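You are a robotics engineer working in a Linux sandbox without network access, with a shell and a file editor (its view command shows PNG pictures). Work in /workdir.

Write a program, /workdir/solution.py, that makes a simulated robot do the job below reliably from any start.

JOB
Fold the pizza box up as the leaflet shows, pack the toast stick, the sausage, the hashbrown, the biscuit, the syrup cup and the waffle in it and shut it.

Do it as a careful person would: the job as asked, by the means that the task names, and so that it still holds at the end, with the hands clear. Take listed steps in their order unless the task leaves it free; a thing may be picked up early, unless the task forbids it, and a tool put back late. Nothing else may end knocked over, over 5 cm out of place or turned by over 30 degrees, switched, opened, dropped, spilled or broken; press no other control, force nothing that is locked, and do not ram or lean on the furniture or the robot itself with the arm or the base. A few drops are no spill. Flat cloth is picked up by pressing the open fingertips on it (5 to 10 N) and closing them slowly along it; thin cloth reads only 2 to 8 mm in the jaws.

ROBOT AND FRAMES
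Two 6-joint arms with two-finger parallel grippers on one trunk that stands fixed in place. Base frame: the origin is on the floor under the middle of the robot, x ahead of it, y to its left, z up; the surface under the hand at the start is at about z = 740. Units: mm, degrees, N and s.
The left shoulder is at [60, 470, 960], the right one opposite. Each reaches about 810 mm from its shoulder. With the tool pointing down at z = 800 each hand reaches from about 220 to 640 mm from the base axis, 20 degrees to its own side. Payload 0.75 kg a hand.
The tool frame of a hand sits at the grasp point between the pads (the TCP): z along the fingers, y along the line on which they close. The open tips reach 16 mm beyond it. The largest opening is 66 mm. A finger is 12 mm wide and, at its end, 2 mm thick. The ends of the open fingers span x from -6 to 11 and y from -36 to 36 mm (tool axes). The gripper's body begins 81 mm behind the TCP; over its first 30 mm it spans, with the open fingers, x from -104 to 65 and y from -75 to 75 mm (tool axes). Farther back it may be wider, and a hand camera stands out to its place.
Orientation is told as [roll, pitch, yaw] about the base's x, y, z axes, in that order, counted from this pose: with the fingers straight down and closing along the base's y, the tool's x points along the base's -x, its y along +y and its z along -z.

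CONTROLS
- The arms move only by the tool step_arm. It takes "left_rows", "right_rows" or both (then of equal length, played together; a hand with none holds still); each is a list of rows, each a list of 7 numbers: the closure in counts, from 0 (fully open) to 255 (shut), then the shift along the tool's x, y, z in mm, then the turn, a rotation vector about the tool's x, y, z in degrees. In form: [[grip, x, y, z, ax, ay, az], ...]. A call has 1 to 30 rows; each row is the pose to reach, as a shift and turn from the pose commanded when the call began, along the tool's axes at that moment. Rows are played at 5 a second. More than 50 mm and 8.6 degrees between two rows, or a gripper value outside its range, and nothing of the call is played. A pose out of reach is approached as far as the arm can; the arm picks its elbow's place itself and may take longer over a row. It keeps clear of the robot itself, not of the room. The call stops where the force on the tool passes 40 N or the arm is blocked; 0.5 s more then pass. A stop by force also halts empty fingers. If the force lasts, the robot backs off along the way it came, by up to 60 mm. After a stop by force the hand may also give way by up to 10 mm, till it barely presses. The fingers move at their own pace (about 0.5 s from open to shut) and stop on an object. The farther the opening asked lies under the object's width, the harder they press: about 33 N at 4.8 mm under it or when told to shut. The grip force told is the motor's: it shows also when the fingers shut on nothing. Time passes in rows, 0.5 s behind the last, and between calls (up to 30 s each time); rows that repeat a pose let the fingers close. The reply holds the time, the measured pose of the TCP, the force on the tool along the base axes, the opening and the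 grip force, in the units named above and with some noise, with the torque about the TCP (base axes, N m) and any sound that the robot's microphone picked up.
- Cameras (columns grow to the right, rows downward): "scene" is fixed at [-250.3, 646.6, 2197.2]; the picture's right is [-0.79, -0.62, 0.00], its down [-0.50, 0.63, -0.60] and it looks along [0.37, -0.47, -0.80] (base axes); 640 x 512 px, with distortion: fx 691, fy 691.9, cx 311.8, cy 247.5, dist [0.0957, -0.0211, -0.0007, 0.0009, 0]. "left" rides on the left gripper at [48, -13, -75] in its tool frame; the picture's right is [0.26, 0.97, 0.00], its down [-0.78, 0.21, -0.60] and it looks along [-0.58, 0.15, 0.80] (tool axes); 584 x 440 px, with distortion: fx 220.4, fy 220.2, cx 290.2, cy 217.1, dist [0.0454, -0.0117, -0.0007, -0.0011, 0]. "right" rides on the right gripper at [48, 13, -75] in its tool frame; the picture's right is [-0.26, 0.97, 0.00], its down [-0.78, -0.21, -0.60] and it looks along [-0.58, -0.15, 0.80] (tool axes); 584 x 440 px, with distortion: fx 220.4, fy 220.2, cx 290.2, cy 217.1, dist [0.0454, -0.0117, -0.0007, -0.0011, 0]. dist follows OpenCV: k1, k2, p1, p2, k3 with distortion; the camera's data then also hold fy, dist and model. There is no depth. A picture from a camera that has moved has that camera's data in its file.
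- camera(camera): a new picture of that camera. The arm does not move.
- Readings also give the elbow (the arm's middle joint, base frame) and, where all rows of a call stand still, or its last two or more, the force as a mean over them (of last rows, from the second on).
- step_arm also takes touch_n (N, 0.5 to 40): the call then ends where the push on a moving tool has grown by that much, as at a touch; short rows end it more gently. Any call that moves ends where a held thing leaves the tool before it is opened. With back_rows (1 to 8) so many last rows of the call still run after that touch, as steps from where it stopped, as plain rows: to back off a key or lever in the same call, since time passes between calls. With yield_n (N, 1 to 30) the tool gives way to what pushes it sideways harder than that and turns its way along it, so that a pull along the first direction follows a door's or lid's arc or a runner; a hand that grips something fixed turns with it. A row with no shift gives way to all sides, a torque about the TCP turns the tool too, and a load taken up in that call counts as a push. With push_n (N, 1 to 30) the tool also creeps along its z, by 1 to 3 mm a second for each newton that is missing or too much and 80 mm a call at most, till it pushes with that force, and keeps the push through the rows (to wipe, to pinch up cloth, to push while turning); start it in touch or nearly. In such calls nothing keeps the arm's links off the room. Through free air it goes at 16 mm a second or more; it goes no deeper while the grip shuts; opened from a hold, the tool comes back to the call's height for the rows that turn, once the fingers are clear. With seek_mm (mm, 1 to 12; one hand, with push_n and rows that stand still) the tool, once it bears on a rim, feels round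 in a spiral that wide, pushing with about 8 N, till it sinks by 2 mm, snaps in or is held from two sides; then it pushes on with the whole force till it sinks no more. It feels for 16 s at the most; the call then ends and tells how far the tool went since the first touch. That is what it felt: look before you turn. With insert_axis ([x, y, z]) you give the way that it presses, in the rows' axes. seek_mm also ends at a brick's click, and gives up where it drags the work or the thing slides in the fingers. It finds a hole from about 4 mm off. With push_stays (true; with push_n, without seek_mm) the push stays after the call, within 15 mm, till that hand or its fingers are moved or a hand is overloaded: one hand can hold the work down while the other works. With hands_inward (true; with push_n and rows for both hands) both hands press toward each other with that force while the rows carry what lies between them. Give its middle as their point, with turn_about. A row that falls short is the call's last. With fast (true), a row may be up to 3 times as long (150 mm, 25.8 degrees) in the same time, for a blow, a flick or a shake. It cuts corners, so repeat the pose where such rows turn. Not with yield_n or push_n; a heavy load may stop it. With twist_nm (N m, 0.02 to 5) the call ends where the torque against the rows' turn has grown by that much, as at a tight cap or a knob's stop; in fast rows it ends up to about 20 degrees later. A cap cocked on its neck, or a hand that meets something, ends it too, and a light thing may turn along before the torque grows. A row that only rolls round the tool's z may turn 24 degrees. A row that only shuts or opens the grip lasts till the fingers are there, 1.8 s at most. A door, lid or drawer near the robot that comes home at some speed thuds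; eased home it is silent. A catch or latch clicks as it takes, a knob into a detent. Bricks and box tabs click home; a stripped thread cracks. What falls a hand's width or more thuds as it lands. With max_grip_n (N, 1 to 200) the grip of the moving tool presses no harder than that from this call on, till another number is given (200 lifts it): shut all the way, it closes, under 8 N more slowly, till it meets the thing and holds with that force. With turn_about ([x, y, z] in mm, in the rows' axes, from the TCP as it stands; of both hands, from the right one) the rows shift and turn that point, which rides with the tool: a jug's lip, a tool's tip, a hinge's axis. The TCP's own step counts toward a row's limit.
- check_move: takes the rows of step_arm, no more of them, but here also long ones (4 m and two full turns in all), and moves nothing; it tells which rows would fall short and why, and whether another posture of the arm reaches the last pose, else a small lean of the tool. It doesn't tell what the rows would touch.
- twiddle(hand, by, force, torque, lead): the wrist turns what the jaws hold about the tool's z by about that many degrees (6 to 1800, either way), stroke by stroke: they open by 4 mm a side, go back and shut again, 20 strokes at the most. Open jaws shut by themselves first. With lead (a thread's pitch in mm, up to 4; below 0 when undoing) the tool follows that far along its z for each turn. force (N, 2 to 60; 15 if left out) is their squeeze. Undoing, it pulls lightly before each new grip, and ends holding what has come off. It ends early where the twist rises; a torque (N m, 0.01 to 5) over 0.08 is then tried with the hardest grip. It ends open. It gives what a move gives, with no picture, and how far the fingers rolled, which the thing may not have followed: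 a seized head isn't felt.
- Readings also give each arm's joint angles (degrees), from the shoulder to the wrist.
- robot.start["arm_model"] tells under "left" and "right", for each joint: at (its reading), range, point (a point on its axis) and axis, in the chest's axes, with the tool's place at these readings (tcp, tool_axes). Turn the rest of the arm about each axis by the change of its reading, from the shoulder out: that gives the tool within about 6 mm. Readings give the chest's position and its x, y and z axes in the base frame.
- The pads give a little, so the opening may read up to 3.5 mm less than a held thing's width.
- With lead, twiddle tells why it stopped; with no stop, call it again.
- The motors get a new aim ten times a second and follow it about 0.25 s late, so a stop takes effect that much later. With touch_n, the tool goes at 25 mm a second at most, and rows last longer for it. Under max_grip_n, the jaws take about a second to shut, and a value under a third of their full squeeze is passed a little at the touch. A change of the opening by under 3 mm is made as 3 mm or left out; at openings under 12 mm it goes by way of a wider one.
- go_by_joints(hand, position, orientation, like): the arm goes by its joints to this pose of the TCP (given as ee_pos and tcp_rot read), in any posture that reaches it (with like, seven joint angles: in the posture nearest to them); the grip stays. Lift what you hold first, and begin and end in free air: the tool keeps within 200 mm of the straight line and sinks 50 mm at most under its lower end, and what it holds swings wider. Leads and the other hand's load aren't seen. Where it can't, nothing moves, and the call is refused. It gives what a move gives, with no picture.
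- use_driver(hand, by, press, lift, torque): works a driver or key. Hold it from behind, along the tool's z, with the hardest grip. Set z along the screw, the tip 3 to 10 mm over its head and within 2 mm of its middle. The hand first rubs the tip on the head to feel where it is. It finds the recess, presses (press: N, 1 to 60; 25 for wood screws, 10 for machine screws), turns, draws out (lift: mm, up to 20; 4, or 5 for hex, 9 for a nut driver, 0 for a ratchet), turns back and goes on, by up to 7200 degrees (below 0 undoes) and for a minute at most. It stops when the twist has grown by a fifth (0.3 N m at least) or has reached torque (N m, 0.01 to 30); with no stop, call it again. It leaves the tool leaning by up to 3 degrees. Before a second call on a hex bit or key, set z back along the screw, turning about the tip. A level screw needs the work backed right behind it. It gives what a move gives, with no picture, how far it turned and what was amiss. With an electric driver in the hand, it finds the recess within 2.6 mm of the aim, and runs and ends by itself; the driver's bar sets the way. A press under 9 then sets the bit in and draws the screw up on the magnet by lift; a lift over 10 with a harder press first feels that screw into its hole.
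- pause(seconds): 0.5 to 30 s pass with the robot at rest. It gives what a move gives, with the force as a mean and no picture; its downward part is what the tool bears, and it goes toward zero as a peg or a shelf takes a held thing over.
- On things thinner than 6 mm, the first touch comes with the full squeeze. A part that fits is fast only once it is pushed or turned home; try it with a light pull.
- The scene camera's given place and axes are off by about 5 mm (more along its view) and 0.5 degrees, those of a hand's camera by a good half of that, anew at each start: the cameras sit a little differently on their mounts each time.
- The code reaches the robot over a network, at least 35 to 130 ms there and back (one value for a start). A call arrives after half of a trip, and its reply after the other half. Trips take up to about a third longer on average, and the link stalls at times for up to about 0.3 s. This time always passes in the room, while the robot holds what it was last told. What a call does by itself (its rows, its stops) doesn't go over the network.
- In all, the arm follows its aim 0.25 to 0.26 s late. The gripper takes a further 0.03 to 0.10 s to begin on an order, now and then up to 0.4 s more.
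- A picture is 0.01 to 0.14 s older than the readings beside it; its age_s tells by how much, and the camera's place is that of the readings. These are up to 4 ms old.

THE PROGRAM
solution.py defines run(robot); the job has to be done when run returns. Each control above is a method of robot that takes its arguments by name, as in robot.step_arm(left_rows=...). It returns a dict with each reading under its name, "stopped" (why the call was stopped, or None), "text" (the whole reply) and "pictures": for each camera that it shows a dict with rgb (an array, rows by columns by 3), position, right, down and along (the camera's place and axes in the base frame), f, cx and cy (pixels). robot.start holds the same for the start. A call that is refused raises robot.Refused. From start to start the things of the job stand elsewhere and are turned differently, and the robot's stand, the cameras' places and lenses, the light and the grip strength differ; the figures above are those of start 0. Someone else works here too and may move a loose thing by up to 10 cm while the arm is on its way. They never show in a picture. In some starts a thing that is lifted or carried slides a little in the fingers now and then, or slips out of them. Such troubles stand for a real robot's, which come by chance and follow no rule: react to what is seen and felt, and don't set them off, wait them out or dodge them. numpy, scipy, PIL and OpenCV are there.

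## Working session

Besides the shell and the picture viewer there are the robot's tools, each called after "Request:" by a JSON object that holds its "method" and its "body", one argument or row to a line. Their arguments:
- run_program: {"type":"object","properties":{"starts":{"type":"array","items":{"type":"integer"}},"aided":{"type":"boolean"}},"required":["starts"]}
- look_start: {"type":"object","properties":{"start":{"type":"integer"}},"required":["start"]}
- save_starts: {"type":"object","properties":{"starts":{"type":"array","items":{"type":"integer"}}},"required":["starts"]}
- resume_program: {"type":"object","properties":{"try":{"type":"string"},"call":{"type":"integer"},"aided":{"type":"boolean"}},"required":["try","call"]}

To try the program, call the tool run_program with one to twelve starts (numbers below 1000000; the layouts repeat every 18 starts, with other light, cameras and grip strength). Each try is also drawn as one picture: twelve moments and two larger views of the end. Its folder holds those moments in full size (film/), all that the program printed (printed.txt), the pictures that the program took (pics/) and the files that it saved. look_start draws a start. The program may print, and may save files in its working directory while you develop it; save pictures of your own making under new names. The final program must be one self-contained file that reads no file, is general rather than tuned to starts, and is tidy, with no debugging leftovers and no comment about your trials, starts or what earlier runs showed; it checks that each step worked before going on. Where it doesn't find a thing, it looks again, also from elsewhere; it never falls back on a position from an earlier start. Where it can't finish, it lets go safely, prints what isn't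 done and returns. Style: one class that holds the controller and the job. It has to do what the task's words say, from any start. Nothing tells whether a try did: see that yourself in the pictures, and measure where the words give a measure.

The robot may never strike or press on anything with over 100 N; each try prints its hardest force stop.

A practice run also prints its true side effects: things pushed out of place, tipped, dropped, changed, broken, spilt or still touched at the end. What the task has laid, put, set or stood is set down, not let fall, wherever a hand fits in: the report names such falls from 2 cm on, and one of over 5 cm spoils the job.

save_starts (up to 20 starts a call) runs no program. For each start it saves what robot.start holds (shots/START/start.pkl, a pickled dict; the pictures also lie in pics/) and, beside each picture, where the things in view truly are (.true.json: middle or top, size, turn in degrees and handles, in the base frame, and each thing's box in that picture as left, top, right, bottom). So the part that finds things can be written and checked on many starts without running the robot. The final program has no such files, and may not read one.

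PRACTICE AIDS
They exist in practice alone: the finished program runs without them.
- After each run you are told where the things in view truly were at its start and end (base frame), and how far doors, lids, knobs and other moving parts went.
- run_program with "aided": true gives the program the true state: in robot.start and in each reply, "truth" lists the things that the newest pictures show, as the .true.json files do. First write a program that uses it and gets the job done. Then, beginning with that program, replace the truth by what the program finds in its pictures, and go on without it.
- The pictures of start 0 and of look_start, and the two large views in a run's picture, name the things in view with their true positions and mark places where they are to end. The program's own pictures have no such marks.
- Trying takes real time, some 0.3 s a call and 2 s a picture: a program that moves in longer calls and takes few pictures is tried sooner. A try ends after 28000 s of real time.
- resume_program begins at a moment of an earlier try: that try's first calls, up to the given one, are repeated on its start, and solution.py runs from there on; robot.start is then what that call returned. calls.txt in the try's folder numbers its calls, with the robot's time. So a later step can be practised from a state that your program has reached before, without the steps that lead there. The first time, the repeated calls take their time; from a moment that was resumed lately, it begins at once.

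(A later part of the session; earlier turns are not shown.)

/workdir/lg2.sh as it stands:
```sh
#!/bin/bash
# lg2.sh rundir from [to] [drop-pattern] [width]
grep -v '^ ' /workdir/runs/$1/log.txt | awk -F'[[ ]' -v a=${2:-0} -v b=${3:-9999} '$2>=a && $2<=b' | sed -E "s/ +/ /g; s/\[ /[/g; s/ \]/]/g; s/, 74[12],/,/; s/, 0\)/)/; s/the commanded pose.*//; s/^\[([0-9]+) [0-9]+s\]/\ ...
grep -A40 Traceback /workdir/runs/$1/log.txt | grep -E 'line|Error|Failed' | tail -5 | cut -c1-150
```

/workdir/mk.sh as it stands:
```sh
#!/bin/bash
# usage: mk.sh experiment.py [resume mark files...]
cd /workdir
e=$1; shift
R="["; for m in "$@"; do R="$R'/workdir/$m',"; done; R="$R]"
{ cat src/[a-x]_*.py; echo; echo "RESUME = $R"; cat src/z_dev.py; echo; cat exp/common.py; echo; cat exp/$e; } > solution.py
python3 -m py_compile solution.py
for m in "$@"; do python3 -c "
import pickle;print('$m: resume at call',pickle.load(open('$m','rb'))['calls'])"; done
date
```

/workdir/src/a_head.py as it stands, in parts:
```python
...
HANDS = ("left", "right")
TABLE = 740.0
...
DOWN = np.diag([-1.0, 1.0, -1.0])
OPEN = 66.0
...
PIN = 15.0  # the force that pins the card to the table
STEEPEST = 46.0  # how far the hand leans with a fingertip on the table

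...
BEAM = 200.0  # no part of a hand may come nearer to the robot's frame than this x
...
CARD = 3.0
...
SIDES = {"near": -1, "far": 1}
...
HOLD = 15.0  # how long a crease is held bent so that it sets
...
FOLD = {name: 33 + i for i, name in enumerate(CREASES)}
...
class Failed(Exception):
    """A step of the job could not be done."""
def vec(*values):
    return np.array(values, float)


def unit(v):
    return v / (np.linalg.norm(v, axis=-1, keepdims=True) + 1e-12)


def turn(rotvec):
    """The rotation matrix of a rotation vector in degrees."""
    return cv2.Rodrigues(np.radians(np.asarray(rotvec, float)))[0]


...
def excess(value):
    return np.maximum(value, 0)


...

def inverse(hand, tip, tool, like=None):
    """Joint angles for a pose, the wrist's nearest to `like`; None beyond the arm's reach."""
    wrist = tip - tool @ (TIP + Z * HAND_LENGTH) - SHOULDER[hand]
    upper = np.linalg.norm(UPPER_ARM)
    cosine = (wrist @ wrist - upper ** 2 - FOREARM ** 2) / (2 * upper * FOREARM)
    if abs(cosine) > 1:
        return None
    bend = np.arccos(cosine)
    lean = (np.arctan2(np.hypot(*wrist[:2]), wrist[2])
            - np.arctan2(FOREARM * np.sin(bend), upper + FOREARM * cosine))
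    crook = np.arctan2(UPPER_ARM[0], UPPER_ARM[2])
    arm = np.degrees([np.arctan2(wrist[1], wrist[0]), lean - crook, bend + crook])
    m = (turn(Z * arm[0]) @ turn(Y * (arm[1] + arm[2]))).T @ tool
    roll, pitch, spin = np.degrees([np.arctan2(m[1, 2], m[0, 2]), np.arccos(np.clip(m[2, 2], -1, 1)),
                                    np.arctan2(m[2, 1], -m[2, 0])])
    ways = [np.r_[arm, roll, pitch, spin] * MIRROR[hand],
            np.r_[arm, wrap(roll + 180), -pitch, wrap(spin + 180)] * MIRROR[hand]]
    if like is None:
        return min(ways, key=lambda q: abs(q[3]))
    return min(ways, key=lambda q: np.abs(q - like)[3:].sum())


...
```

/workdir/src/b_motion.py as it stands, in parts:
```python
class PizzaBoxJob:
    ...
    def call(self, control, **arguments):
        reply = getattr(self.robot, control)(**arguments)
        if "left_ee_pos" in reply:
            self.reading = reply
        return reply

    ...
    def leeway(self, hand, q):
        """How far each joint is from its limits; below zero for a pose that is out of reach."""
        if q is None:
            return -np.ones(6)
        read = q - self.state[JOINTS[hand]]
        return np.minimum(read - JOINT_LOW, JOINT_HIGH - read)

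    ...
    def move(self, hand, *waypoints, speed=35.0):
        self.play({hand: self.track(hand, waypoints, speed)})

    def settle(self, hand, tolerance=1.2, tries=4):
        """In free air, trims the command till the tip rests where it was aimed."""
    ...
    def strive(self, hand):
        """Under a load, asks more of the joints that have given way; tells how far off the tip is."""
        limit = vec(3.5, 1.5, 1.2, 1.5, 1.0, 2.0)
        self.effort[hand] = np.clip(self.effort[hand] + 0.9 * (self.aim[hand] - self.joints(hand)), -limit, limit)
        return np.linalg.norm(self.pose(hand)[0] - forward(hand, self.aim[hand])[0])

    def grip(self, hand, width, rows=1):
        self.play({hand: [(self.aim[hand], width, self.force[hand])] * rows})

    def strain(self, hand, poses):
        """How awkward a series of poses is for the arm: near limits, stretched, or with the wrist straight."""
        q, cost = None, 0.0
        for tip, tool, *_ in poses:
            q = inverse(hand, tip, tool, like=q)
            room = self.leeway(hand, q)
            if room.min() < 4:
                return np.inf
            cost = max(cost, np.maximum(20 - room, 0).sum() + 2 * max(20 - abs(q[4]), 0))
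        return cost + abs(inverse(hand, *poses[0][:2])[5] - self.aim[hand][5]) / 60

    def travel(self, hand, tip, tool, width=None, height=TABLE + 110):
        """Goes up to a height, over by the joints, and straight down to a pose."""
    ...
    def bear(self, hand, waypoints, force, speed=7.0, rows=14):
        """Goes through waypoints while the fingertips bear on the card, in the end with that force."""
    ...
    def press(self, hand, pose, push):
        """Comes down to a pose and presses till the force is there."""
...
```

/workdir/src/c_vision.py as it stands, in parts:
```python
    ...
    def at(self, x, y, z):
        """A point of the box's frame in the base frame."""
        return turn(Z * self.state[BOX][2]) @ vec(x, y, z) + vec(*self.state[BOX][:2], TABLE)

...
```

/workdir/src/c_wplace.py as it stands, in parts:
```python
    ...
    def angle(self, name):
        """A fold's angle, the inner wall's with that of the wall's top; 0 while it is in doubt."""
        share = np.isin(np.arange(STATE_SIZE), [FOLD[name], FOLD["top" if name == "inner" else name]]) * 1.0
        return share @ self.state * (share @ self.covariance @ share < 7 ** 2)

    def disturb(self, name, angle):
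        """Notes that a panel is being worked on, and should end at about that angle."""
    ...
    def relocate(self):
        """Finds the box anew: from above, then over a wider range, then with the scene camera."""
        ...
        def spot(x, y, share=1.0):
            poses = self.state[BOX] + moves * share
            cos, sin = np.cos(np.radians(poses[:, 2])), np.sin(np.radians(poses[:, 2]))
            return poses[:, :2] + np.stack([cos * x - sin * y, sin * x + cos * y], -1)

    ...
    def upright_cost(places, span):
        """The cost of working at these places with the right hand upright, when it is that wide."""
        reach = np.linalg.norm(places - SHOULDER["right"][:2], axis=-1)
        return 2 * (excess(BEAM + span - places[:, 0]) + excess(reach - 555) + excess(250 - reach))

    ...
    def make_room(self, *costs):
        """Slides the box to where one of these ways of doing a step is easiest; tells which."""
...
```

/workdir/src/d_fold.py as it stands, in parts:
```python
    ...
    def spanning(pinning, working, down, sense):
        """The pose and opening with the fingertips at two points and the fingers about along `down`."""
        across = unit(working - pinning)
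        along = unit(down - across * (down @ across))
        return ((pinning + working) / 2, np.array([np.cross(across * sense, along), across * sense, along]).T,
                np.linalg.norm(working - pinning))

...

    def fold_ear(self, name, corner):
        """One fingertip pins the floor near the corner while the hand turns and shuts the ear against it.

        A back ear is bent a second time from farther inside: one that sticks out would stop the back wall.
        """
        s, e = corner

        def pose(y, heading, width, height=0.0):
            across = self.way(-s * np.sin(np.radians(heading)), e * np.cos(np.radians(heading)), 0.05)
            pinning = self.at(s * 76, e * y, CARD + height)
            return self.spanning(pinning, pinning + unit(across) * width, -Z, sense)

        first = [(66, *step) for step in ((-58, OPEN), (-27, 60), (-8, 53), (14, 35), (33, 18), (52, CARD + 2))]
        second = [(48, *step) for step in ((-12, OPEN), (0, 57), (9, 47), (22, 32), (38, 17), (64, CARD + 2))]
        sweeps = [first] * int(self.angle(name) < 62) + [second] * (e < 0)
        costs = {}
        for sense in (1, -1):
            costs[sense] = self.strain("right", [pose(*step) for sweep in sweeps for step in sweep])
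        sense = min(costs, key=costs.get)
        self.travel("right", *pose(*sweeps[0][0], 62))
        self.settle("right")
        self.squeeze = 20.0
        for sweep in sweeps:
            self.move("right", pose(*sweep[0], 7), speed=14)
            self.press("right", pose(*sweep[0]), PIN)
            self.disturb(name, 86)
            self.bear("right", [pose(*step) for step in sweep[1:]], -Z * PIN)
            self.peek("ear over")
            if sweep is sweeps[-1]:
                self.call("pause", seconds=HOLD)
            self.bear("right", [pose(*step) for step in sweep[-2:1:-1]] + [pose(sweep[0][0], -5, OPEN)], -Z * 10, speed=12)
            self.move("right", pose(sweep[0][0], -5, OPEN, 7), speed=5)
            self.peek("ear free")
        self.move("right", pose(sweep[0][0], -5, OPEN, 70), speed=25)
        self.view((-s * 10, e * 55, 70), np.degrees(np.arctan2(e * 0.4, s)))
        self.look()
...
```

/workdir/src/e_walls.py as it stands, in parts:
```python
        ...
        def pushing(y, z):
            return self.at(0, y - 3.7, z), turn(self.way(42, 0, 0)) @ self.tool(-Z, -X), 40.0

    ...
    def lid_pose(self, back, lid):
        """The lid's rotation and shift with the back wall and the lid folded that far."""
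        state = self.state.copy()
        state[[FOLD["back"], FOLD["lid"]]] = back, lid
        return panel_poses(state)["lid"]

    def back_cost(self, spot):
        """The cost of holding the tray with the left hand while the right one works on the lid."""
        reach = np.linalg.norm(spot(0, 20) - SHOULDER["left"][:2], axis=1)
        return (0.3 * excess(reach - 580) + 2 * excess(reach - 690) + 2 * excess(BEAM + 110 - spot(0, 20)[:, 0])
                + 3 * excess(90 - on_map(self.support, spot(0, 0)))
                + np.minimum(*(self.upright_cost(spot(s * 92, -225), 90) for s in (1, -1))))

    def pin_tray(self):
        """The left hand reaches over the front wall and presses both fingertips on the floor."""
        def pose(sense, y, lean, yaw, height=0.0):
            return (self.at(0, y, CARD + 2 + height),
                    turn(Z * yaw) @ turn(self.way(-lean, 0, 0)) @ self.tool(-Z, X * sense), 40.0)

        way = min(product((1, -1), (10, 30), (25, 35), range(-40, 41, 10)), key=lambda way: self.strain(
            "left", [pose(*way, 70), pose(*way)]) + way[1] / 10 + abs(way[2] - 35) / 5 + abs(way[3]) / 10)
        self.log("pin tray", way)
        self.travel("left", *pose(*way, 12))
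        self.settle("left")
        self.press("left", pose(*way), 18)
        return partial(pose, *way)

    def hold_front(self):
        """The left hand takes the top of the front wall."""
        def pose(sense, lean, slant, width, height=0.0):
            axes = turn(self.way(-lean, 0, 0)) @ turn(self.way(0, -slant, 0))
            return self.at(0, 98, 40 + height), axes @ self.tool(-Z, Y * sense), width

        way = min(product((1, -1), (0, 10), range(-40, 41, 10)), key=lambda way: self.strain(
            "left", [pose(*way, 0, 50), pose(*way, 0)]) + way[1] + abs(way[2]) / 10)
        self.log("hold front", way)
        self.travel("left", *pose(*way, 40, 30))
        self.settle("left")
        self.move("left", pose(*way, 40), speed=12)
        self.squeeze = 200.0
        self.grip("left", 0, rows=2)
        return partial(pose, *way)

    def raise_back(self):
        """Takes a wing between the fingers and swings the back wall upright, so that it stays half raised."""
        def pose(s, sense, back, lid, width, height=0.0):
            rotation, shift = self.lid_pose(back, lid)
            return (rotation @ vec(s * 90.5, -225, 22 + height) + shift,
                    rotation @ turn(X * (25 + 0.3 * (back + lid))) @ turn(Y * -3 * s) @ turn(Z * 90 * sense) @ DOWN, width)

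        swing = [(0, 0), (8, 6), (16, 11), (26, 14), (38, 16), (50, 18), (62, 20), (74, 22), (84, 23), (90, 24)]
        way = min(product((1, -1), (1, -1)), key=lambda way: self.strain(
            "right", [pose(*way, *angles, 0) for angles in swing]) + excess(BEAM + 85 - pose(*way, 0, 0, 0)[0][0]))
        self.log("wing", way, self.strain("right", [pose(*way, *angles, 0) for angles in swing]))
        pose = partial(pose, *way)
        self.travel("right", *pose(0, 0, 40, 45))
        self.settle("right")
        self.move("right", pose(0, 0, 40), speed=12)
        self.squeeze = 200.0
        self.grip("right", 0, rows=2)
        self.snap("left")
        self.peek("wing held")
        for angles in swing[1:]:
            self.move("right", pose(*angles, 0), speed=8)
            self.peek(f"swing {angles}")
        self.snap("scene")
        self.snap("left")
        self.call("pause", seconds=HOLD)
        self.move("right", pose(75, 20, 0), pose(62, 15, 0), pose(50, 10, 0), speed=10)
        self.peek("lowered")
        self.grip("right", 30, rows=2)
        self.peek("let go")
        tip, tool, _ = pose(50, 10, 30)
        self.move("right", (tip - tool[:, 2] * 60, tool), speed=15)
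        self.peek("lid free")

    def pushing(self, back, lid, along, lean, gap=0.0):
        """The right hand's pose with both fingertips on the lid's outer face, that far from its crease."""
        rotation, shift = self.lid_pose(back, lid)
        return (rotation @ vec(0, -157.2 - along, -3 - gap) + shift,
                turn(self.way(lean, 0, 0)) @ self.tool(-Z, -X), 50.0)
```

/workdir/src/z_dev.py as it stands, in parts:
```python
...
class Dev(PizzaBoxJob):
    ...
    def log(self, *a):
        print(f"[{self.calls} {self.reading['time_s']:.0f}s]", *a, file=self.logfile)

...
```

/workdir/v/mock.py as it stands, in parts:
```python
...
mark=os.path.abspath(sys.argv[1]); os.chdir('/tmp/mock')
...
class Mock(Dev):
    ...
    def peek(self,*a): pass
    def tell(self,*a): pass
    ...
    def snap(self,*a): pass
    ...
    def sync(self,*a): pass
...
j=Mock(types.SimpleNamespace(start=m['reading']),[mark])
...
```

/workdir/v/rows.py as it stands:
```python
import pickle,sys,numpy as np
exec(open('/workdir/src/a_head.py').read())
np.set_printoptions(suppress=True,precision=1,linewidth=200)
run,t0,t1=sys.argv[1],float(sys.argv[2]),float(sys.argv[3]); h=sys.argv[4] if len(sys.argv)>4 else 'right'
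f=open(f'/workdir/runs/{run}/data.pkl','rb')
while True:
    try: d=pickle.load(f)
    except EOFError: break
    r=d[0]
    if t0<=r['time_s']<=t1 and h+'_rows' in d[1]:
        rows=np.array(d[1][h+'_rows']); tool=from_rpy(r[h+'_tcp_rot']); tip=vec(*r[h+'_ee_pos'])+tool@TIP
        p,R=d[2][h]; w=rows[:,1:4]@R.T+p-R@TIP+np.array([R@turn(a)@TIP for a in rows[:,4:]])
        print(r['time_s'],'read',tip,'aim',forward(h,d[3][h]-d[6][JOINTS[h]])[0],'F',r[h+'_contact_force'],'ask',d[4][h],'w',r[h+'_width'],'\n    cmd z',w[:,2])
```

View /workdir/runs/064_start12/film.png

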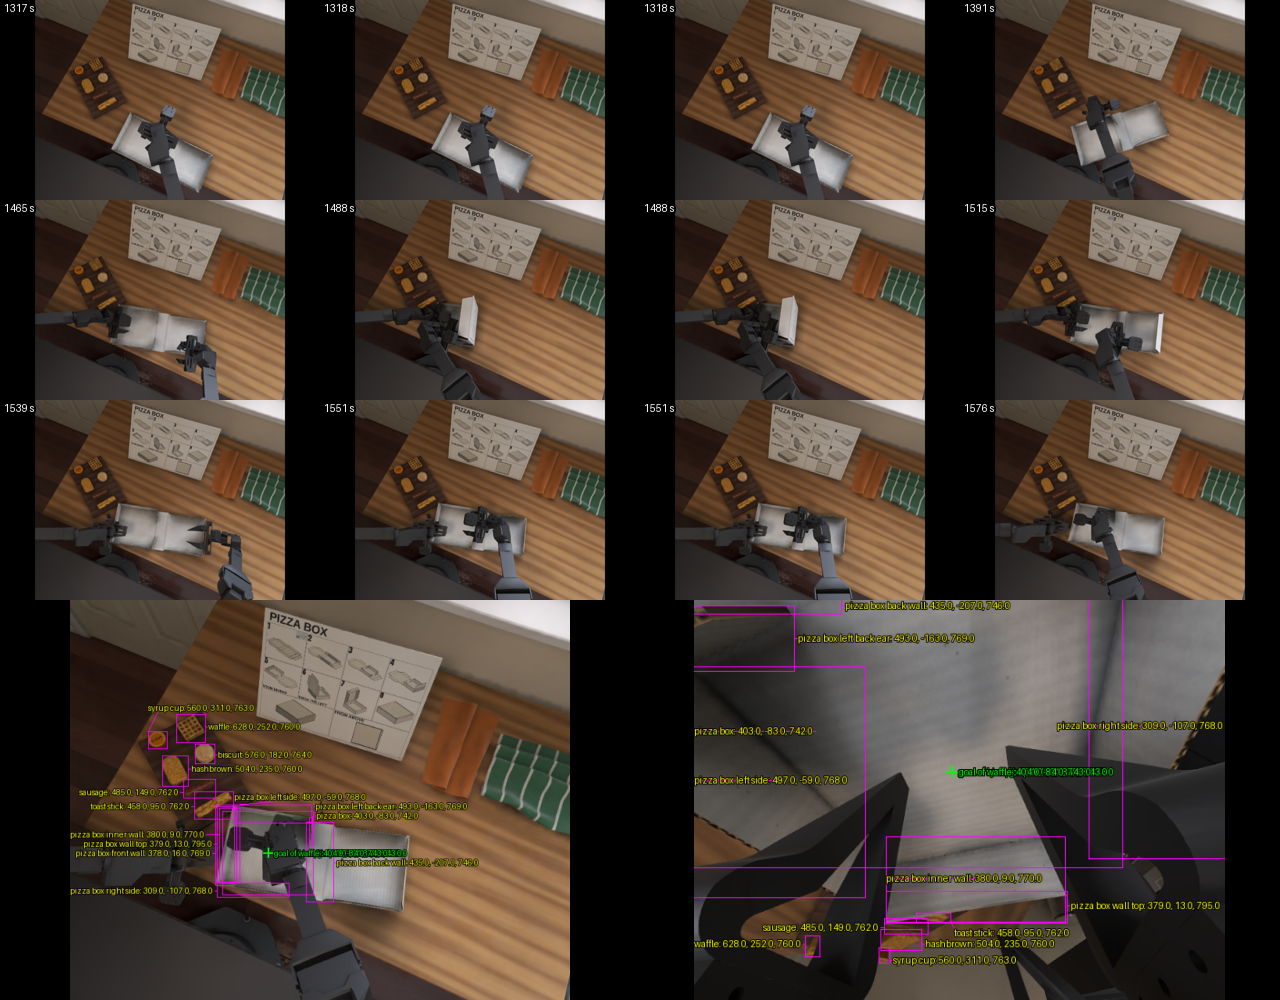

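```bash
cd /workdir; python3 - <<'E'
s=open('src/a_head.py').read()
s=s.replace('''STEEPEST = 46.0''','''HULL = np.array([(0, 40, -117, 38), (0, -40, -117, 38), (45, 0, -112, 30), (-80, 0, -115, 26), (0, 0, -50, 25),
                 (0, 0, -170, 45), (0, 0, -220, 50)])  # balls that cover a hand: middle from the tip, radius
STEEPEST = 46.0''')
open('src/a_head.py','w').write(s)
s=open('src/b_motion.py').read()
s=s.replace('''        """How awkward a series of poses is for the arm: near limits, stretched, or with the wrist straight."""
        q, cost = None, 0.0
        for tip, tool, *_ in poses:
            q = inverse(hand, tip, tool, like=q)
            room = self.leeway(hand, q)
            if room.min() < 4:
                return np.inf
            cost = max(cost, np.maximum(20 - room, 0).sum() + 2 * max(20 - abs(q[4]), 0))
''','''        """How awkward a series of poses is for the arm: near its limits, with the wrist straight, or close to the
        robot's frame or the other hand."""
        q, cost = None, 0.0
        other = hull(*self.pose(HANDS[hand == "left"]))
        for tip, tool, *_ in poses:
            q = inverse(hand, tip, tool, like=q)
            room = self.leeway(hand, q)
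            if room.min() < 4:
                return np.inf
            balls = hull(tip, tool)
            gap = (np.linalg.norm(balls[:, None] - other, axis=2) - HULL[:, 3] - HULL[:, 3:]).min()
            cost = max(cost, excess(20 - room).sum() + 2 * excess(20 - abs(q[4])) + 2 * excess(20 - gap)
                       + excess(BEAM - (balls[:, 0] - HULL[:, 3]).min()))
''')
open('src/b_motion.py','w').write(s)
s=open('src/a_head.py').read()
s=s.replace('''def inverse(hand''','''def hull(tip, tool):
    return tip + HULL[:, :3] @ tool.T


def inverse(hand''')
open('src/a_head.py','w').write(s)

s=open('src/d_fold.py').read()
i=s.index('    def fold_ear(self, name, corner):')
s=s[:i]+'''    def fold_ear(self, name, corner):
        """One fingertip pins the floor near the corner while the hand turns and shuts the ear against it."""
        s, e = corner

        def pose(sense, heading, width, height=0.0):
            across = self.way(-s * np.sin(np.radians(heading)), e * np.cos(np.radians(heading)), 0.05)
            pinning = self.at(s * 76, e * 66, CARD + height)
            return self.spanning(pinning, pinning + unit(across) * width, -Z, sense)

        sweep = ((-58, OPEN), (-27, 60), (-8, 53), (14, 35), (33, 18), (52, CARD + 2))
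        pose = partial(pose, min((1, -1), key=lambda sense: self.strain("right", [pose(sense, *step) for step in sweep])))
        self.travel("right", *pose(*sweep[0], 62))
        self.settle("right")
        self.move("right", pose(*sweep[0], 8), speed=14)
        self.press("right", pose(*sweep[0]), PIN)
        self.disturb(name, 74 + 8 * (e > 0))
        self.squeeze = 20.0
        self.bear("right", [pose(*step) for step in sweep[1:]], -Z * PIN)
        self.peek("ear over")
        if e > 0:
            self.call("pause", seconds=HOLD)
        self.bear("right", [pose(45, 30), pose(40, OPEN)], -Z * 12, speed=9)
        self.peek("ear free")
        self.move("right", pose(40, OPEN, 10), pose(40, OPEN, 70), speed=25)
        self.relocate()
        if self.angle(name) < 55:
            raise Failed(f"the {name} isn't folded in")
'''
open('src/d_fold.py','w').write(s)

s=open('src/e_walls.py').read()
i=s.index('    def pin_tray(self):'); k=s.index('    def hold_front(self):')
s=s[:i]+'''    def pin_tray(self):
        """The left hand reaches over the front wall and presses both fingertips on the floor."""
        def pose(sense, y, lean, yaw, height=0.0):
            return (self.at(0, y, CARD + 2 + height),
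                    turn(Z * yaw) @ turn(self.way(-lean, 0, 0)) @ self.tool(-Z, X * sense), OPEN)

        way = min(product((1, -1), (30,), (30, 38), range(-40, 41, 10)), key=lambda way: self.strain(
            "left", [pose(*way, 70), pose(*way)]) + abs(way[2] - 38) / 5 + abs(way[3]) / 10)
        self.log("pin tray", way)
        self.travel("left", *pose(*way, 12))
        self.settle("left")
        self.press("left", pose(*way), 20)
        return partial(pose, *way)

    def tuck_ear(self, side):
        """Squeezes a back ear toward its side wall, so that it no longer sticks out over the back wall."""
        s = SIDES[side]

        def pose(sense, angle, radius, height=0.0):
            cos, sin = np.cos(np.radians(angle)), np.sin(np.radians(angle))
            behind = self.at(s * (96.5 - radius * sin + 3 * cos), -98 - radius * cos - 3 * sin, 12 + height)
            outside = self.at(s * 108, -55, 12 + height)
            return self.spanning(behind + unit(outside - behind) * min(np.linalg.norm(outside - behind), OPEN),
                                 behind, -Z, sense)

        sweep = ((48, 22), (80, 27), (110, 31), (135, 35), (157, 38))
        pose = partial(pose, min((1, -1), key=lambda sense: self.strain("right", [pose(sense, *step) for step in sweep])))
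        self.travel("right", *pose(*sweep[0], 55))
        self.settle("right")
        self.move("right", pose(*sweep[0]), speed=14)
        self.snap("left")
        self.peek("behind ear")
        self.squeeze = 15.0
        self.move("right", *[pose(*step) for step in sweep[1:]], speed=5)
        self.peek("tucked")
        self.call("pause", seconds=HOLD)
        self.move("right", *[pose(*step) for step in sweep[-2:0:-1]], speed=8)
        self.move("right", pose(*sweep[1], 60), speed=20)
        self.peek("ear free")
        self.state[FOLD[side + " back ear"]] = 92

'''+s[k:]
i=s.index('    def raise_back(self):'); k=s.index('    def pushing(self')
s=s[:i]+'''    def raise_back(self):
        """Takes a wing between the fingers and bends first the back wall and then the lid, so that the lid stays up."""
        def pose(s, sense, back, lid, width=0.0, height=0.0):
            rotation, shift = self.lid_pose(back, lid)
            return (rotation @ vec(s * 90.5, -262, 22 + height) + shift,
                    rotation @ turn(X * 42) @ turn(Y * -3 * s) @ turn(Z * 90 * sense) @ DOWN, width)

        up = [(back, 3) for back in np.linspace(8, 86, 9)]
        over = list(np.linspace(up[-1], (38, 55), 6)[1:])
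        way = min(product((1, -1), (1, -1)), key=lambda way: self.strain(
            "right", [pose(*way, *angles) for angles in [(0, 0)] + up + over]))
        self.log("wing", way, self.strain("right", [pose(*way, *angles) for angles in [(0, 0)] + up + over]))
        pose = partial(pose, *way)
        self.travel("right", *pose(0, 0, 40, 45))
        self.settle("right")
        self.move("right", pose(0, 0, 40), speed=12)
        self.squeeze = 14.0
        self.grip("right", 0, rows=5)
        self.snap("left")
        self.peek("wing held")
        for swing in (up, over):
            for angles in swing:
                self.move("right", pose(*angles), speed=8)
                self.peek(f"swing {np.round(angles)}")
            self.snap("scene")
            self.snap("left")
            self.call("pause", seconds=HOLD)
        self.move("right", pose(40, 40), pose(42, 26), speed=8)
        self.peek("lowered")
        self.grip("right", 30, rows=2)
        self.peek("let go")
        tip, tool, _ = pose(42, 26)
        self.move("right", (tip - tool[:, 2] * 70, tool), speed=15)
        self.peek("lid free")

'''+s[k:]
open('src/e_walls.py','w').write(s)
E
cat > exp/e19.py <<'E'
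def experiment(j):
    j.sync("right"); j.cheat = True
    j.relocate()
    j.make_room(lambda spot: j.back_cost(spot) + 3 * excess(np.abs((spot(0, 1) - spot(0, 0))[:, 0]) * 57 - 12))
    j.travel("right", j.at(0, -200, 150), DOWN)
    pose = j.pin_tray()
    for side in SIDES: j.tuck_ear(side)
    j.raise_back()
    j.move("left", pose(8), speed=4); j.move("left", pose(75), speed=20)
    j.snap("scene"); j.snap("left"); j.tell("back raised"); j.mark("back")
    b, l = [j.truth.get("pizza box " + n, {}).get("now", 0) for n in ("back wall", "lid")]
    if not j.angles(): b, l = 42, 24
    j.log("standing", b, l)
    if b + l < 40: return
    j.state[FOLD["back"]], j.state[FOLD["lid"]] = b, l
    holding = j.hold_front()
    j.snap("left")
    j.travel("right", *j.pushing(b, l, 100, 64, 70), height=TABLE + 280)
    j.snap("scene"); j.snap("left")
    for step in [(b, l, 100, 64, 8), (58, 28, 100, 62), (70, 32, 100, 58), (80, 36, 100, 54), (86, 42, 100, 48)]:
        j.move("right", j.pushing(*step), speed=8); j.tell(f"push {step}")
    j.snap("scene")
    j.move("left", holding(40), speed=15); j.move("left", holding(40, 22), speed=10)
    tip, tool, _ = holding(40, 22)
    j.move("left", (tip + j.way(0, 80, 5), tool), speed=25); j.tell("left off")
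    j.snap("left", "front")
    for step in [(87, 50, 100, 40), (87, 58, 100, 34), (87, 66, 100, 28), (87, 72, 100, 22), (88, 78, 100, 18), (89, 84, 100, 14), (90, 88, 100, 12)]:
        j.move("right", j.pushing(*step), speed=5); j.tell(f"push {step}")
    j.press("right", j.pushing(90, 90, 100, 10), 6); j.tell("pressed")
    j.snap("left", "pressed"); j.snap("scene")
    j.call("pause", seconds=25); j.tell("held")
    for gap in (2, 5, 10, 20, 40, 80):
        j.move("right", j.pushing(90, 90, 100, 10, gap), speed=3); j.tell(f"released {gap}")
    j.call("pause", seconds=10); j.tell("rested")
    j.snap("left", "released"); j.snap("scene")
E
./mk.sh e19.py runs/061_start12/mark_end.pkl && python3 v/mock.py runs/061_start12/mark_end.pkl; cat /tmp/mock/log.txt | cut -c1-200 | tail -20
```

```text
runs/061_start12/mark_end.pkl: resume at call 628
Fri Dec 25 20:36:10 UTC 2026
Traceback (most recent call last):
  File "/workdir/v/mock.py", line 31, in <module>
    try: experiment(j)
         ~~~~~~~~~~^^^
  File "<string>", line 1606, in experiment
  File "<string>", line 1384, in raise_back
  File "<string>", line 417, in move
  File "<string>", line 411, in track
Failed: the right hand can't reach [ 447. -174.  902.]

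calls 660 time 1414
[629 1318s] place [24. 72. -6.] 28 9 now 95 room 20
[634 1331s] place [0. 0. 0.] 9 9 now 9 room 20
[635 1333s] pin tray (1, 30, 38, 20)
[649 1391s] wing (1, 1) inf
```

```bash
cd /workdir; python3 - <<'E'
s=open('src/e_walls.py').read()
s=s.replace('''                + np.minimum(*(self.upright_cost(spot(s * 92, -225), 90) for s in (1, -1))))''','''                + self.upright_cost(spot(88, -80), 0) + self.upright_cost(spot(-88, -80), 90)
                + np.minimum(*(self.upright_cost(spot(s * 92, 65), 90) + self.upright_cost(spot(s * 92, -330), 80)
                               for s in (1, -1))))''')
s=s.replace("turn(X * 42)","turn(X * 45)")
open('src/e_walls.py','w').write(s)
E
./mk.sh e19.py runs/061_start12/mark_end.pkl && python3 v/mock.py runs/061_start12/mark_end.pkl; cat /tmp/mock/log.txt | cut -c1-200 | tail -20
```

```text
runs/061_start12/mark_end.pkl: resume at call 628
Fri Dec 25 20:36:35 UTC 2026
calls 702 time 1550
[629 1318s] place [48. 36.  6.] 40 22 now 165 room 28
[634 1331s] place [0. 0. 0.] 22 22 now 22 room 28
[635 1333s] pin tray (1, 30, 38, 10)
[649 1391s] wing (-1, -1) 2.4095862224938407
[673 1459s] MARK back call 673
[673 1459s] standing 42 24
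[673 1459s] hold front (-1, 0, 30)
```

Request:
{"method": "resume_program", "body": {
  "try": "061_start12",
  "call": 628,
  "aided": true
}}

```text
start 12: the program ran to its end; ended at 1487 s after 67 calls; force stops 0; side effects: none; picture: runs/065_start12/film.png
truly, at the start (base frame, mm): pizza box middle [543.0, -251.0, 741.0], turned -175.0 degrees; toast stick middle [453.0, 91.0, 762.0], turned -35.0 degrees; pizza box inside top [543.0, -253.0, 743.0], turned -175.0 degrees; sausage middle [481.0, 145.0, 762.0], turned -40.0 degrees; hashbrown middle [501.0, 230.0, 760.0], turned 51.0 degrees; biscuit middle [573.0, 176.0, 764.0], turned -37.0 degrees; syrup cup middle [558.0, 306.0, 763.0], turned -37.0 degrees; waffle middle [625.0, 246.0, 760.0], turned -34.0 degrees; pizza box right front ear middle [410.0, -134.0, 741.0], turned to -0.0 degrees (shut 90.0, open 0.0); serving board middle [522.0, 183.0, 746.0], turned -37.0 degrees; pizza box inner wall middle [528.0, -64.0, 741.0], turned to -0.0 degrees (shut 90.0, open 0.0); pizza box wall top middle [531.0, -94.0, 741.0], turned to -0.0 degrees (shut 90.0, open 0.0); pizza box front wall middle [533.0, -123.0, 741.0], turned to -0.0 degrees (shut 90.0, open 0.0); pizza box right side middle [420.0, -261.0, 741.0], turned to 0.0 degrees (shut 90.0, open 0.0); pizza box left front ear middle [656.0, -114.0, 741.0], turned to -0.0 degrees (shut 90.0, open 0.0); pizza box right back ear middle [431.0, -388.0, 741.0], turned to 0.0 degrees (shut 90.0, open 0.0)
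truly, at the end (base frame, mm): pizza box middle [403.0, -93.0, 741.0], turned -174.0 degrees; toast stick middle [453.0, 91.0, 762.0], turned -35.0 degrees; pizza box inside top [403.0, -95.0, 743.0], turned -174.0 degrees; sausage middle [481.0, 145.0, 762.0], turned -40.0 degrees; hashbrown middle [501.0, 230.0, 760.0], turned 51.0 degrees; biscuit middle [573.0, 176.0, 764.0], turned -37.0 degrees; syrup cup middle [558.0, 306.0, 763.0], turned -37.0 degrees; waffle middle [625.0, 246.0, 760.0], turned -34.0 degrees; pizza box wall top middle [393.0, 5.0, 795.0], turned to 84.4 degrees (shut 90.0, open 0.0); pizza box inner wall middle [394.0, 1.0, 769.0], turned to 94.8 degrees (shut 90.0, open 0.0); pizza box front wall middle [393.0, 8.0, 768.0], turned to 89.5 degrees (shut 90.0, open 0.0); pizza box left side middle [499.0, -84.0, 768.0], turned to 91.3 degrees (shut 90.0, open 0.0); pizza box right side middle [308.0, -103.0, 768.0], turned to 91.2 degrees (shut 90.0, open 0.0); pizza box right lid wing middle [332.0, -293.0, 862.0], turned to 93.8 degrees (shut 90.0, open 0.0); pizza box lid flap middle [428.0, -340.0, 933.0], turned to 96.1 degrees (shut 90.0, open 0.0); pizza box left back ear middle [479.0, -186.0, 767.0], turned to 87.7 degrees (shut 90.0, open 0.0)
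truly, parts that move: pizza box right front ear turns from 90 (shut) to 0 (open) degrees: -0 at the start, -0 to 89.6 on the way, 89.6 at the end; pizza box inner wall turns from 90 (shut) to 0 (open) degrees: -0 at the start, -0 to 94.8 on the way, 94.8 at the end; pizza box wall top turns from 90 (shut) to 0 (open) degrees: -0 at the start, -0 to 86 on the way, 84.4 at the end; pizza box front wall turns from 90 (shut) to 0 (open) degrees: -0 at the start, -0 to 89.5 on the way, 89.5 at the end; pizza box right side turns from 90 (shut) to 0 (open) degrees: 0 at the start, 0 to 91.4 on the way, 91.2 at the end; pizza box left front ear turns from 90 (shut) to 0 (open) degrees: -0 at the start, -0 to -0 on the way, -0 at the end; pizza box right back ear turns from 90 (shut) to 0 (open) degrees: 0 at the start, 0 to 149.2 on the way, 89.1 at the end; pizza box left back ear turns from 90 (shut) to 0 (open) degrees: 73.7 at the start, 73.6 to 147.2 on the way, 87.7 at the end
```

```bash
cd /workdir; ./lg2.sh 065_start12 0 9999 xxxx 230 | sed -E 's/ (inner|top|front)=[0-9]+//g' | head -90
```

```text
629 sync [351. -147. -2.6] {'inner': 93,'top': 86,'front': 90,'near': 89,'NBE': 72,'FBE': 74,'far': 89}
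631 look right 140/0 d [-4.4 -2.4 -0.7] 
631 place [48. 36. 6.] 40 22 now 165 room 28
637 look right 124/3 d [-4.2 -2.6 -0.6] 
637 place [0. 0. 0.] 22 22 now 22 room 26
638 pin tray (1,30,38,10)
648 behind ear err [-0.7 0.7 0.7] w 63.5 gf 0.4 F [-2.2 -0.8 0.] (404,-97,5) NFE=90 near=91 NBE=72 far=89
649 tucked err [4.8 -1.8 1.3] w 31.0 gf 0.5 F [0.1 -0.3 -0.5] (404,-97,5) NFE=90 near=91 NBE=149 far=89
652 ear free err [1.8 -1.3 0.4] w 63.2 gf 0.1 F [0. -1. -1.3] (404,-97,5) NFE=90 near=91 NBE=89 far=89
657 behind ear err [3.2 -1.2 0.6] w 65.4 gf 0.3 F [1.3 -0.5 -0.8] (404,-97,5) NFE=90 near=91 FBE=74 far=91
658 tucked err [3.5 -1.8 0.5] w 31.0 gf 0.7 F [2.1 0.9 -0.2] (404,-97,4) NFE=90 near=91 FBE=147 far=91
661 ear free err [2.6 -1.1 -0.5] w 62.9 gf 0.1 F [0.7 -0.5 -0.1] (403,-97,4) NFE=90 near=91 FBE=88 far=91
661 wing (-1,-1) 2.554290703604308
668 wing held err [2.8 3.5 1.6] w 2.2 gf 14.2 F [1. 1.2 -0.1] (403,-98,4) NFE=90 near=91 NW=90 far=91
669 swing [8. 3.] err [2.3 3.5 1.4] w 2.2 gf 13.8 F [2. 3.8 -2.6] (403,-98,4) NFE=90 near=91 lid=3 NW=90 far=91
670 swing [18. 3.] err [2.5 3.5 0.8] w 2.2 gf 14.2 F [1.3 5.7 -5.3] (403,-98,4) NFE=90 near=91 lid=6 NW=91 far=91
671 swing [28. 3.] err [3.4 2.7 1.1] w 2.2 gf 14.1 F [0.6 4.5 -6.] (403,-98,4) NFE=90 near=91 lid=6 NW=91 far=91
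672 swing [37. 3.] err [5.3 1.5 2.4] w 2.2 gf 13.8 F [0. 4. -6.9] (404,-98,5) NFE=90 near=91 lid=6 NW=92 far=91
673 swing [47. 3.] err [6.3 0.8 3.3] w 2.2 gf 13.5 F [-0.9 2.4 -6.6] (404,-98,5) NFE=90 near=91 lid=5 NW=92 far=91
674 swing [57. 3.] err [7. 0.3 4.2] w 2.2 gf 13.5 F [-2.1 1. -6.5] (404,-98,5) NFE=90 near=91 lid=6 NW=93 far=91
675 swing [66. 3.] err [8. 0.7 5.] w 2.5 gf 14.2 F [-1.1 0.8 -7.9] (405,-98,5) NFE=90 near=91 lid=5 NW=94 far=91
676 swing [76. 3.] err [8.8 0.2 5.8] w 2.5 gf 13.9 F [-3.2 -2.6 -8.] (405,-98,6) NFE=90 near=91 lid=5 NW=95 far=91
677 swing [86. 3.] err [9.1 0.2 5.8] w 2.5 gf 14.3 F [-3.9 -2.1 -6.5] (405,-98,6) NFE=90 near=91 lid=5 NW=96 far=91
681 swing [76. 13.] err [10.3 2.2 7.1] w 2.5 gf 14.5 F [-2.6 -0.6 -5.] (406,-97,6) NFE=90 near=91 lid=7 NW=96 far=91
682 swing [67. 24.] err [10.5 2.4 9.9] w 2.5 gf 14.1 F [-3.1 -1.1 -3.] (406,-97,6) NFE=90 near=91 lid=9 NW=96 far=91
683 swing [57. 34.] err [11.1 2.7 12.5] w 2.5 gf 14.4 F [-1.5 -1.2 3.] (406,-97,6) NFE=90 near=91 lid=16 NW=96 far=91
684 swing [48. 45.] err [12.2 0.6 12.2] w 2.5 gf 14.7 F [-4.1 -1.5 3.3] (406,-97,6) NFE=90 near=91 lid=31 NW=98 far=91
685 swing [38. 55.] err [12.4 -0.9 12.1] w 2.5 gf 15.1 F [-2.7 -1.2 3.9] (406,-97,6) NFE=90 near=91 lid=44 NW=98 far=91
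689 lowered err [13.2 -2.8 6.1] w 2.5 gf 14.3 F [0.3 0.6 -3.2] (407,-97,6) NFE=90 lid=17 flap=96 NW=94 far=91
690 let go err [13.4 -2.7 6.3] w 30.4 gf 0.0 F [-0.5 -0.7 -0.3] (407,-97,6) NFE=90 lid=17 flap=96 NW=94 far=91
691 lid free err [12.4 -4.4 10.6] w 30.4 gf 0.0 F [0.3 -0.9 0.] (407,-97,6) NFE=90 NBE=89 flap=96 NW=94 far=91
695 back raised err [12.6 -4.4 10.7] w 30.4 gf 0.1 F [-0.7 -1.1 1.1] (403,-93,6) near=91 flap=96 NW=94 FBE=88 far=91
695 MARK back call 695
695 standing 0.1 16.9
695 MARK end call 695
```

View /workdir/runs/065_start12/film.png

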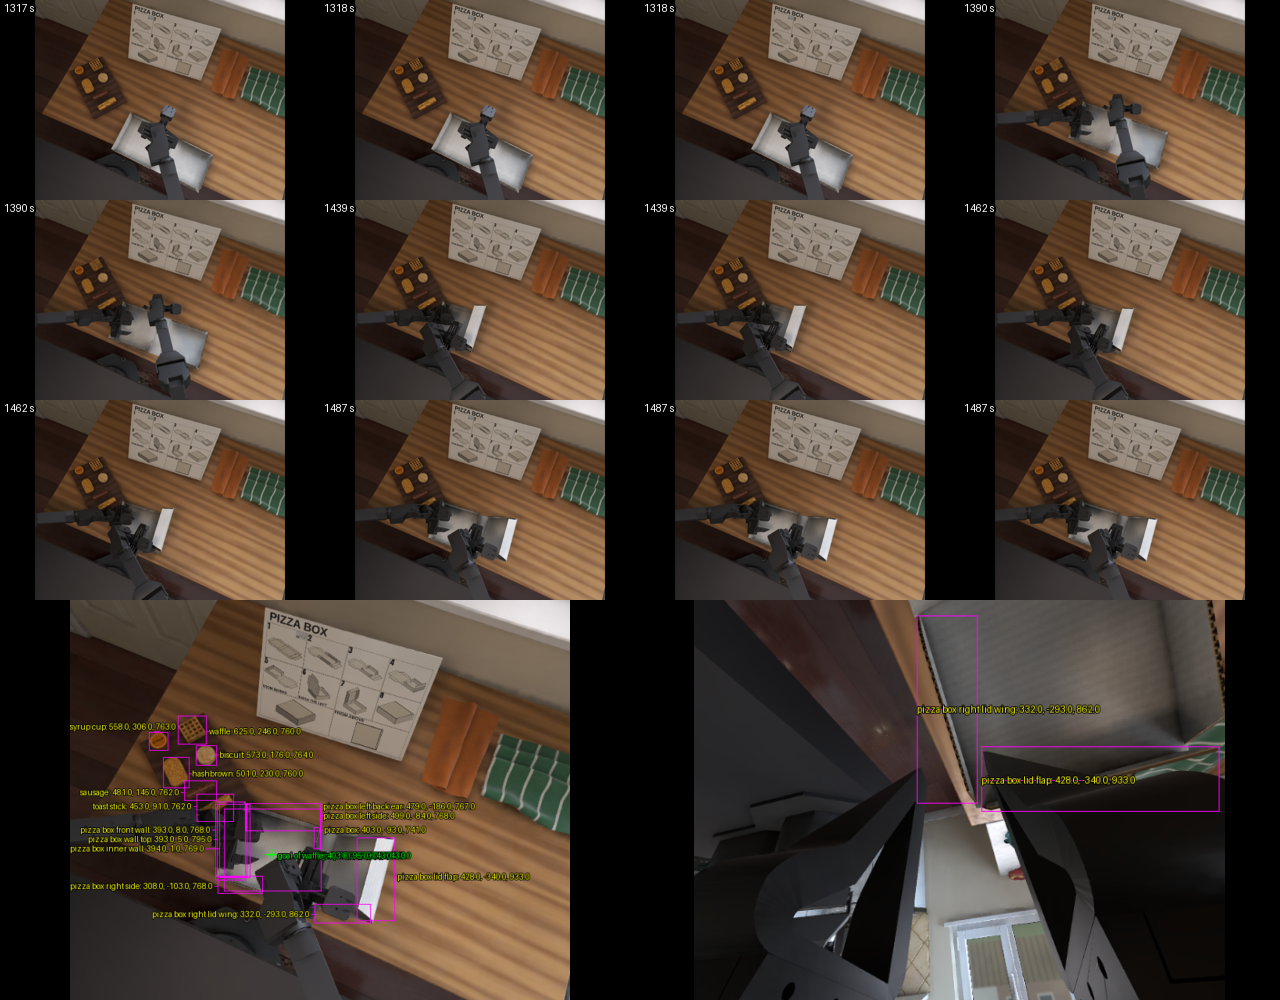

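```bash
cd /workdir; python3 - <<'E'
s=open('src/e_walls.py').read()
s=s.replace("""(38, 55), 6)[1:])""","""(34, 58), 6)[1:])""")
s=s.replace("""            for angles in swing:
                self.move("right", pose(*angles), speed=8)
""","""            for angles in swing:
                self.move("right", pose(*angles), speed=8)
                self.strive("right")
""")
s=s.replace("(135, 35), (157, 38))","(135, 35), (163, 38))")
open('src/e_walls.py','w').write(s)
s=open('exp/e19.py').read()
a=s.index('    b, l = [j.truth'); b=s.index('    j.state[FOLD["back"]]')
s=s[:a]+'    b, l = 28, 12\n'+s[b:]
s=s.replace("(b, l, 100, 64, 70), height","(b, l, 100, 64, 0), height").replace("j.travel(\"right\", *j.pushing(b, l, 100, 64, 0), height=TABLE + 280)","tip, tool, w = j.pushing(b, l, 100, 64); j.travel(\"right\", tip + j.way(0, -90, 0), tool, w, height=TABLE + 290)")
s=s.replace("[(b, l, 100, 64, 8), (58, 28,","[(b, l, 100, 64), (44, 22, 100, 64), (58, 28,")
s=s.replace("j.tell(f\"push {step}\")","j.strive(\"right\"); j.tell(f\"push {step}\")")
open('exp/e19.py','w').write(s)
E
./mk.sh e19.py runs/061_start12/mark_end.pkl && python3 v/mock.py runs/061_start12/mark_end.pkl; cat /tmp/mock/log.txt | cut -c1-200 | tail -20
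```

```text
runs/061_start12/mark_end.pkl: resume at call 628
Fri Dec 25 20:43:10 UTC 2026
calls 703 time 1553
[629 1318s] place [48. 36.  6.] 40 22 now 165 room 28
[634 1331s] place [0. 0. 0.] 22 22 now 22 room 28
[635 1333s] pin tray (1, 30, 38, 10)
[649 1391s] wing (-1, -1) 2.4095862224938407
[673 1459s] MARK back call 673
[673 1459s] hold front (-1, 0, 30)
```

Request:
{"method": "resume_program", "body": {
  "try": "061_start12",
  "call": 628,
  "aided": true
}}

```text
start 12: the program ran to its end; ended at 1389 s after 30 calls; force stops 1, the hardest at 45 N; side effects: go box is still touched; go box left side is still touched; picture: runs/066_start12/film.png
truly, at the start (base frame, mm): pizza box middle [543.0, -251.0, 741.0], turned -175.0 degrees; toast stick middle [453.0, 91.0, 762.0], turned -35.0 degrees; pizza box inside top [543.0, -253.0, 743.0], turned -175.0 degrees; sausage middle [481.0, 145.0, 762.0], turned -40.0 degrees; hashbrown middle [501.0, 230.0, 760.0], turned 51.0 degrees; biscuit middle [573.0, 176.0, 764.0], turned -37.0 degrees; syrup cup middle [558.0, 306.0, 763.0], turned -37.0 degrees; waffle middle [625.0, 246.0, 760.0], turned -34.0 degrees; pizza box right front ear middle [410.0, -134.0, 741.0], turned to -0.0 degrees (shut 90.0, open 0.0); serving board middle [522.0, 183.0, 746.0], turned -37.0 degrees; pizza box inner wall middle [528.0, -64.0, 741.0], turned to -0.0 degrees (shut 90.0, open 0.0); pizza box wall top middle [531.0, -94.0, 741.0], turned to -0.0 degrees (shut 90.0, open 0.0); pizza box front wall middle [533.0, -123.0, 741.0], turned to -0.0 degrees (shut 90.0, open 0.0); pizza box right side middle [420.0, -261.0, 741.0], turned to 0.0 degrees (shut 90.0, open 0.0); pizza box left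 front ear middle [656.0, -114.0, 741.0], turned to -0.0 degrees (shut 90.0, open 0.0); pizza box right back ear middle [431.0, -388.0, 741.0], turned to 0.0 degrees (shut 90.0, open 0.0)
truly, at the end (base frame, mm): pizza box middle [409.0, -94.0, 741.0], turned -174.0 degrees; toast stick middle [455.0, 93.0, 762.0], turned -35.0 degrees; pizza box inside top [409.0, -95.0, 743.0], turned -174.0 degrees; sausage middle [482.0, 147.0, 762.0], turned -40.0 degrees; hashbrown middle [502.0, 232.0, 760.0], turned 51.0 degrees; biscuit middle [574.0, 179.0, 764.0], turned -37.0 degrees; syrup cup middle [559.0, 309.0, 763.0], turned -37.0 degrees; waffle middle [626.0, 249.0, 760.0], turned -34.0 degrees; pizza box left back ear middle [488.0, -193.0, 768.0], turned to 73.6 degrees (shut 90.0, open 0.0); pizza box inner wall middle [400.0, 1.0, 769.0], turned to 94.0 degrees (shut 90.0, open 0.0); pizza box front wall middle [399.0, 8.0, 768.0], turned to 89.5 degrees (shut 90.0, open 0.0); pizza box wall top middle [399.0, 4.0, 795.0], turned to 85.2 degrees (shut 90.0, open 0.0); pizza box right front ear middle [333.0, -2.0, 768.0], turned to 89.6 degrees (shut 90.0, open 0.0); pizza box left side middle [505.0, -84.0, 768.0], turned to 89.0 degrees (shut 90.0, open 0.0); pizza box right side middle [313.0, -103.0, 768.0], turned to 90.9 degrees (shut 90.0, open 0.0); pizza box back wall middle [421.0, -221.0, 742.0], turned to 0.1 degrees (shut 90.0, open 0.0)
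truly, parts that move: pizza box right front ear turns from 90 (shut) to 0 (open) degrees: -0 at the start, -0 to 89.6 on the way, 89.6 at the end; pizza box inner wall turns from 90 (shut) to 0 (open) degrees: -0 at the start, -0 to 94 on the way, 94 at the end; pizza box wall top turns from 90 (shut) to 0 (open) degrees: -0 at the start, -0 to 86 on the way, 85.2 at the end; pizza box front wall turns from 90 (shut) to 0 (open) degrees: -0 at the start, -0 to 89.5 on the way, 89.5 at the end; pizza box right side turns from 90 (shut) to 0 (open) degrees: 0 at the start, 0 to 91 on the way, 90.9 at the end; pizza box left front ear turns from 90 (shut) to 0 (open) degrees: -0 at the start, -0 to -0 on the way, -0 at the end; pizza box right back ear turns from 90 (shut) to 0 (open) degrees: 0 at the start, 0 to 153.8 on the way, 92.1 at the end; pizza box left back ear turns from 90 (shut) to 0 (open) degrees: 73.7 at the start, 73.6 to 73.7 on the way, 73.6 at the end
on the tool passed its limit at 45 N (the readings are from after the stop); the commanded pose is now the measured one
```

```bash
cd /workdir; ./lg2.sh 066_start12 0 9999 xxxx 230 | sed -E 's/ (inner|top|front)=[0-9]+//g' | head -90;  python3 v/rows.py 066_start12 1378 1390
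```

```text
629 sync [351. -147. -2.6] {'inner': 93,'top': 86,'front': 90,'near': 89,'NBE': 72,'FBE': 74,'far': 89}
631 look right 146/0 d [-4.5 -2.4 -0.7] 
631 place [48. 36. 6.] 40 22 now 165 room 28
637 look right 121/3 d [-4. -2. -0.8] 
637 place [0. 0. 0.] 22 22 now 22 room 25
638 pin tray (1,30,38,10)
650 behind ear err [-0.8 -1.2 0.9] w 63.5 gf 0.1 F [-2.5 -1.5 1.4] (405,-95,4) NFE=90 near=91 NBE=72 far=89
651 tucked err [4.7 -1.7 0.9] w 28.2 gf 0.2 F [1.8 0.1 -1.5] (405,-95,4) NFE=90 near=91 NBE=153 far=89
654 ear free err [0.7 -0.4 0.2] w 62.9 gf 0.0 F [0.8 -0.1 -1.7] (405,-95,4) NFE=90 near=91 NBE=92 far=89
657 NOTE ['stopped in row 5 (right hand): the force on the tool passed its limit at 45 N (the readings are from after the stop); 
658 Traceback (most recent call last):
658 MARK end call 658
  File "solution.py", line 417, in move
  File "solution.py", line 368, in play
  File "solution.py", line 389, in send
    raise Failed("the arm stopped short: " + (stop or "out of reach"))
<run_path>.Failed: the arm stopped short: stopped in row 5 (right hand): the force on the tool passed its limit at 45 N (the readings are from after t
1380.5 read [ 317.3 -188.6  751.6] aim [ 316.7 -187.5  752. ] F [-0.4, -1.2, -1.1] ask [0. 0. 0.] w 62.9 
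    cmd z [744.9 744.7 747.8 747.7 747.7 747.6 747.6 744.8]
1382.3 read [ 317.6 -188.   812.4] aim [ 316.8 -187.7  812.2] F [0.8, -0.1, -1.7] ask [0. 0. 0.] w 62.9 
    cmd z [765.8 780.9 795.9 811.  811.  804.7]
1385.6 read [ 499.9 -183.5  808.4] aim [ 501.7 -182.6  807.1] F [-0.2, 0.5, -0.3] ask [0. 0. 0.] w 62.9 
    cmd z [849.1 841.6 842.6 842.9 842.8 842.2 841.  839.5 837.4 811.3 789.8 789.8 800.1]
1386.8 read [ 501.5 -182.   807.2] aim [ 501.7 -182.6  807.1] F [3.5, 1.8, -0.2] ask [0. 0. 0.] w 62.9 
    cmd z [791.9 791.9 797.7]
1388.3 read [ 508.  -179.2  792.7] aim [ 501.6 -182.5  752. ] F [0.8, 0.0, 3.4] ask [0. 0. 0.] w 65.7 
    cmd z [773.7 760.  746.3 732.6 732.6 742.7]
```

```bash
cd /workdir; python3 - <<'E'
s=open('src/e_walls.py').read()
s=s.replace("outside = self.at(s * 108, -55, 12 + height)","outside = self.at(s * np.interp(angle, [80, 160], [120, 108]), -57, 12 + height)")
s=s.replace("sweep = ((48, 22), (80, 27)","sweep = ((45, 24), (80, 27)")
s=s.replace("""        self.move("right", pose(*sweep[0]), speed=14)
        self.snap("left")""","""        self.move("right", pose(*sweep[0]), speed=9)
        self.snap("left")""")
open('src/e_walls.py','w').write(s)
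E
./mk.sh e19.py runs/061_start12/mark_end.pkl && python3 v/mock.py runs/061_start12/mark_end.pkl
```

```text
runs/061_start12/mark_end.pkl: resume at call 628
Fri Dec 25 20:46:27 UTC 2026
calls 703 time 1555
```

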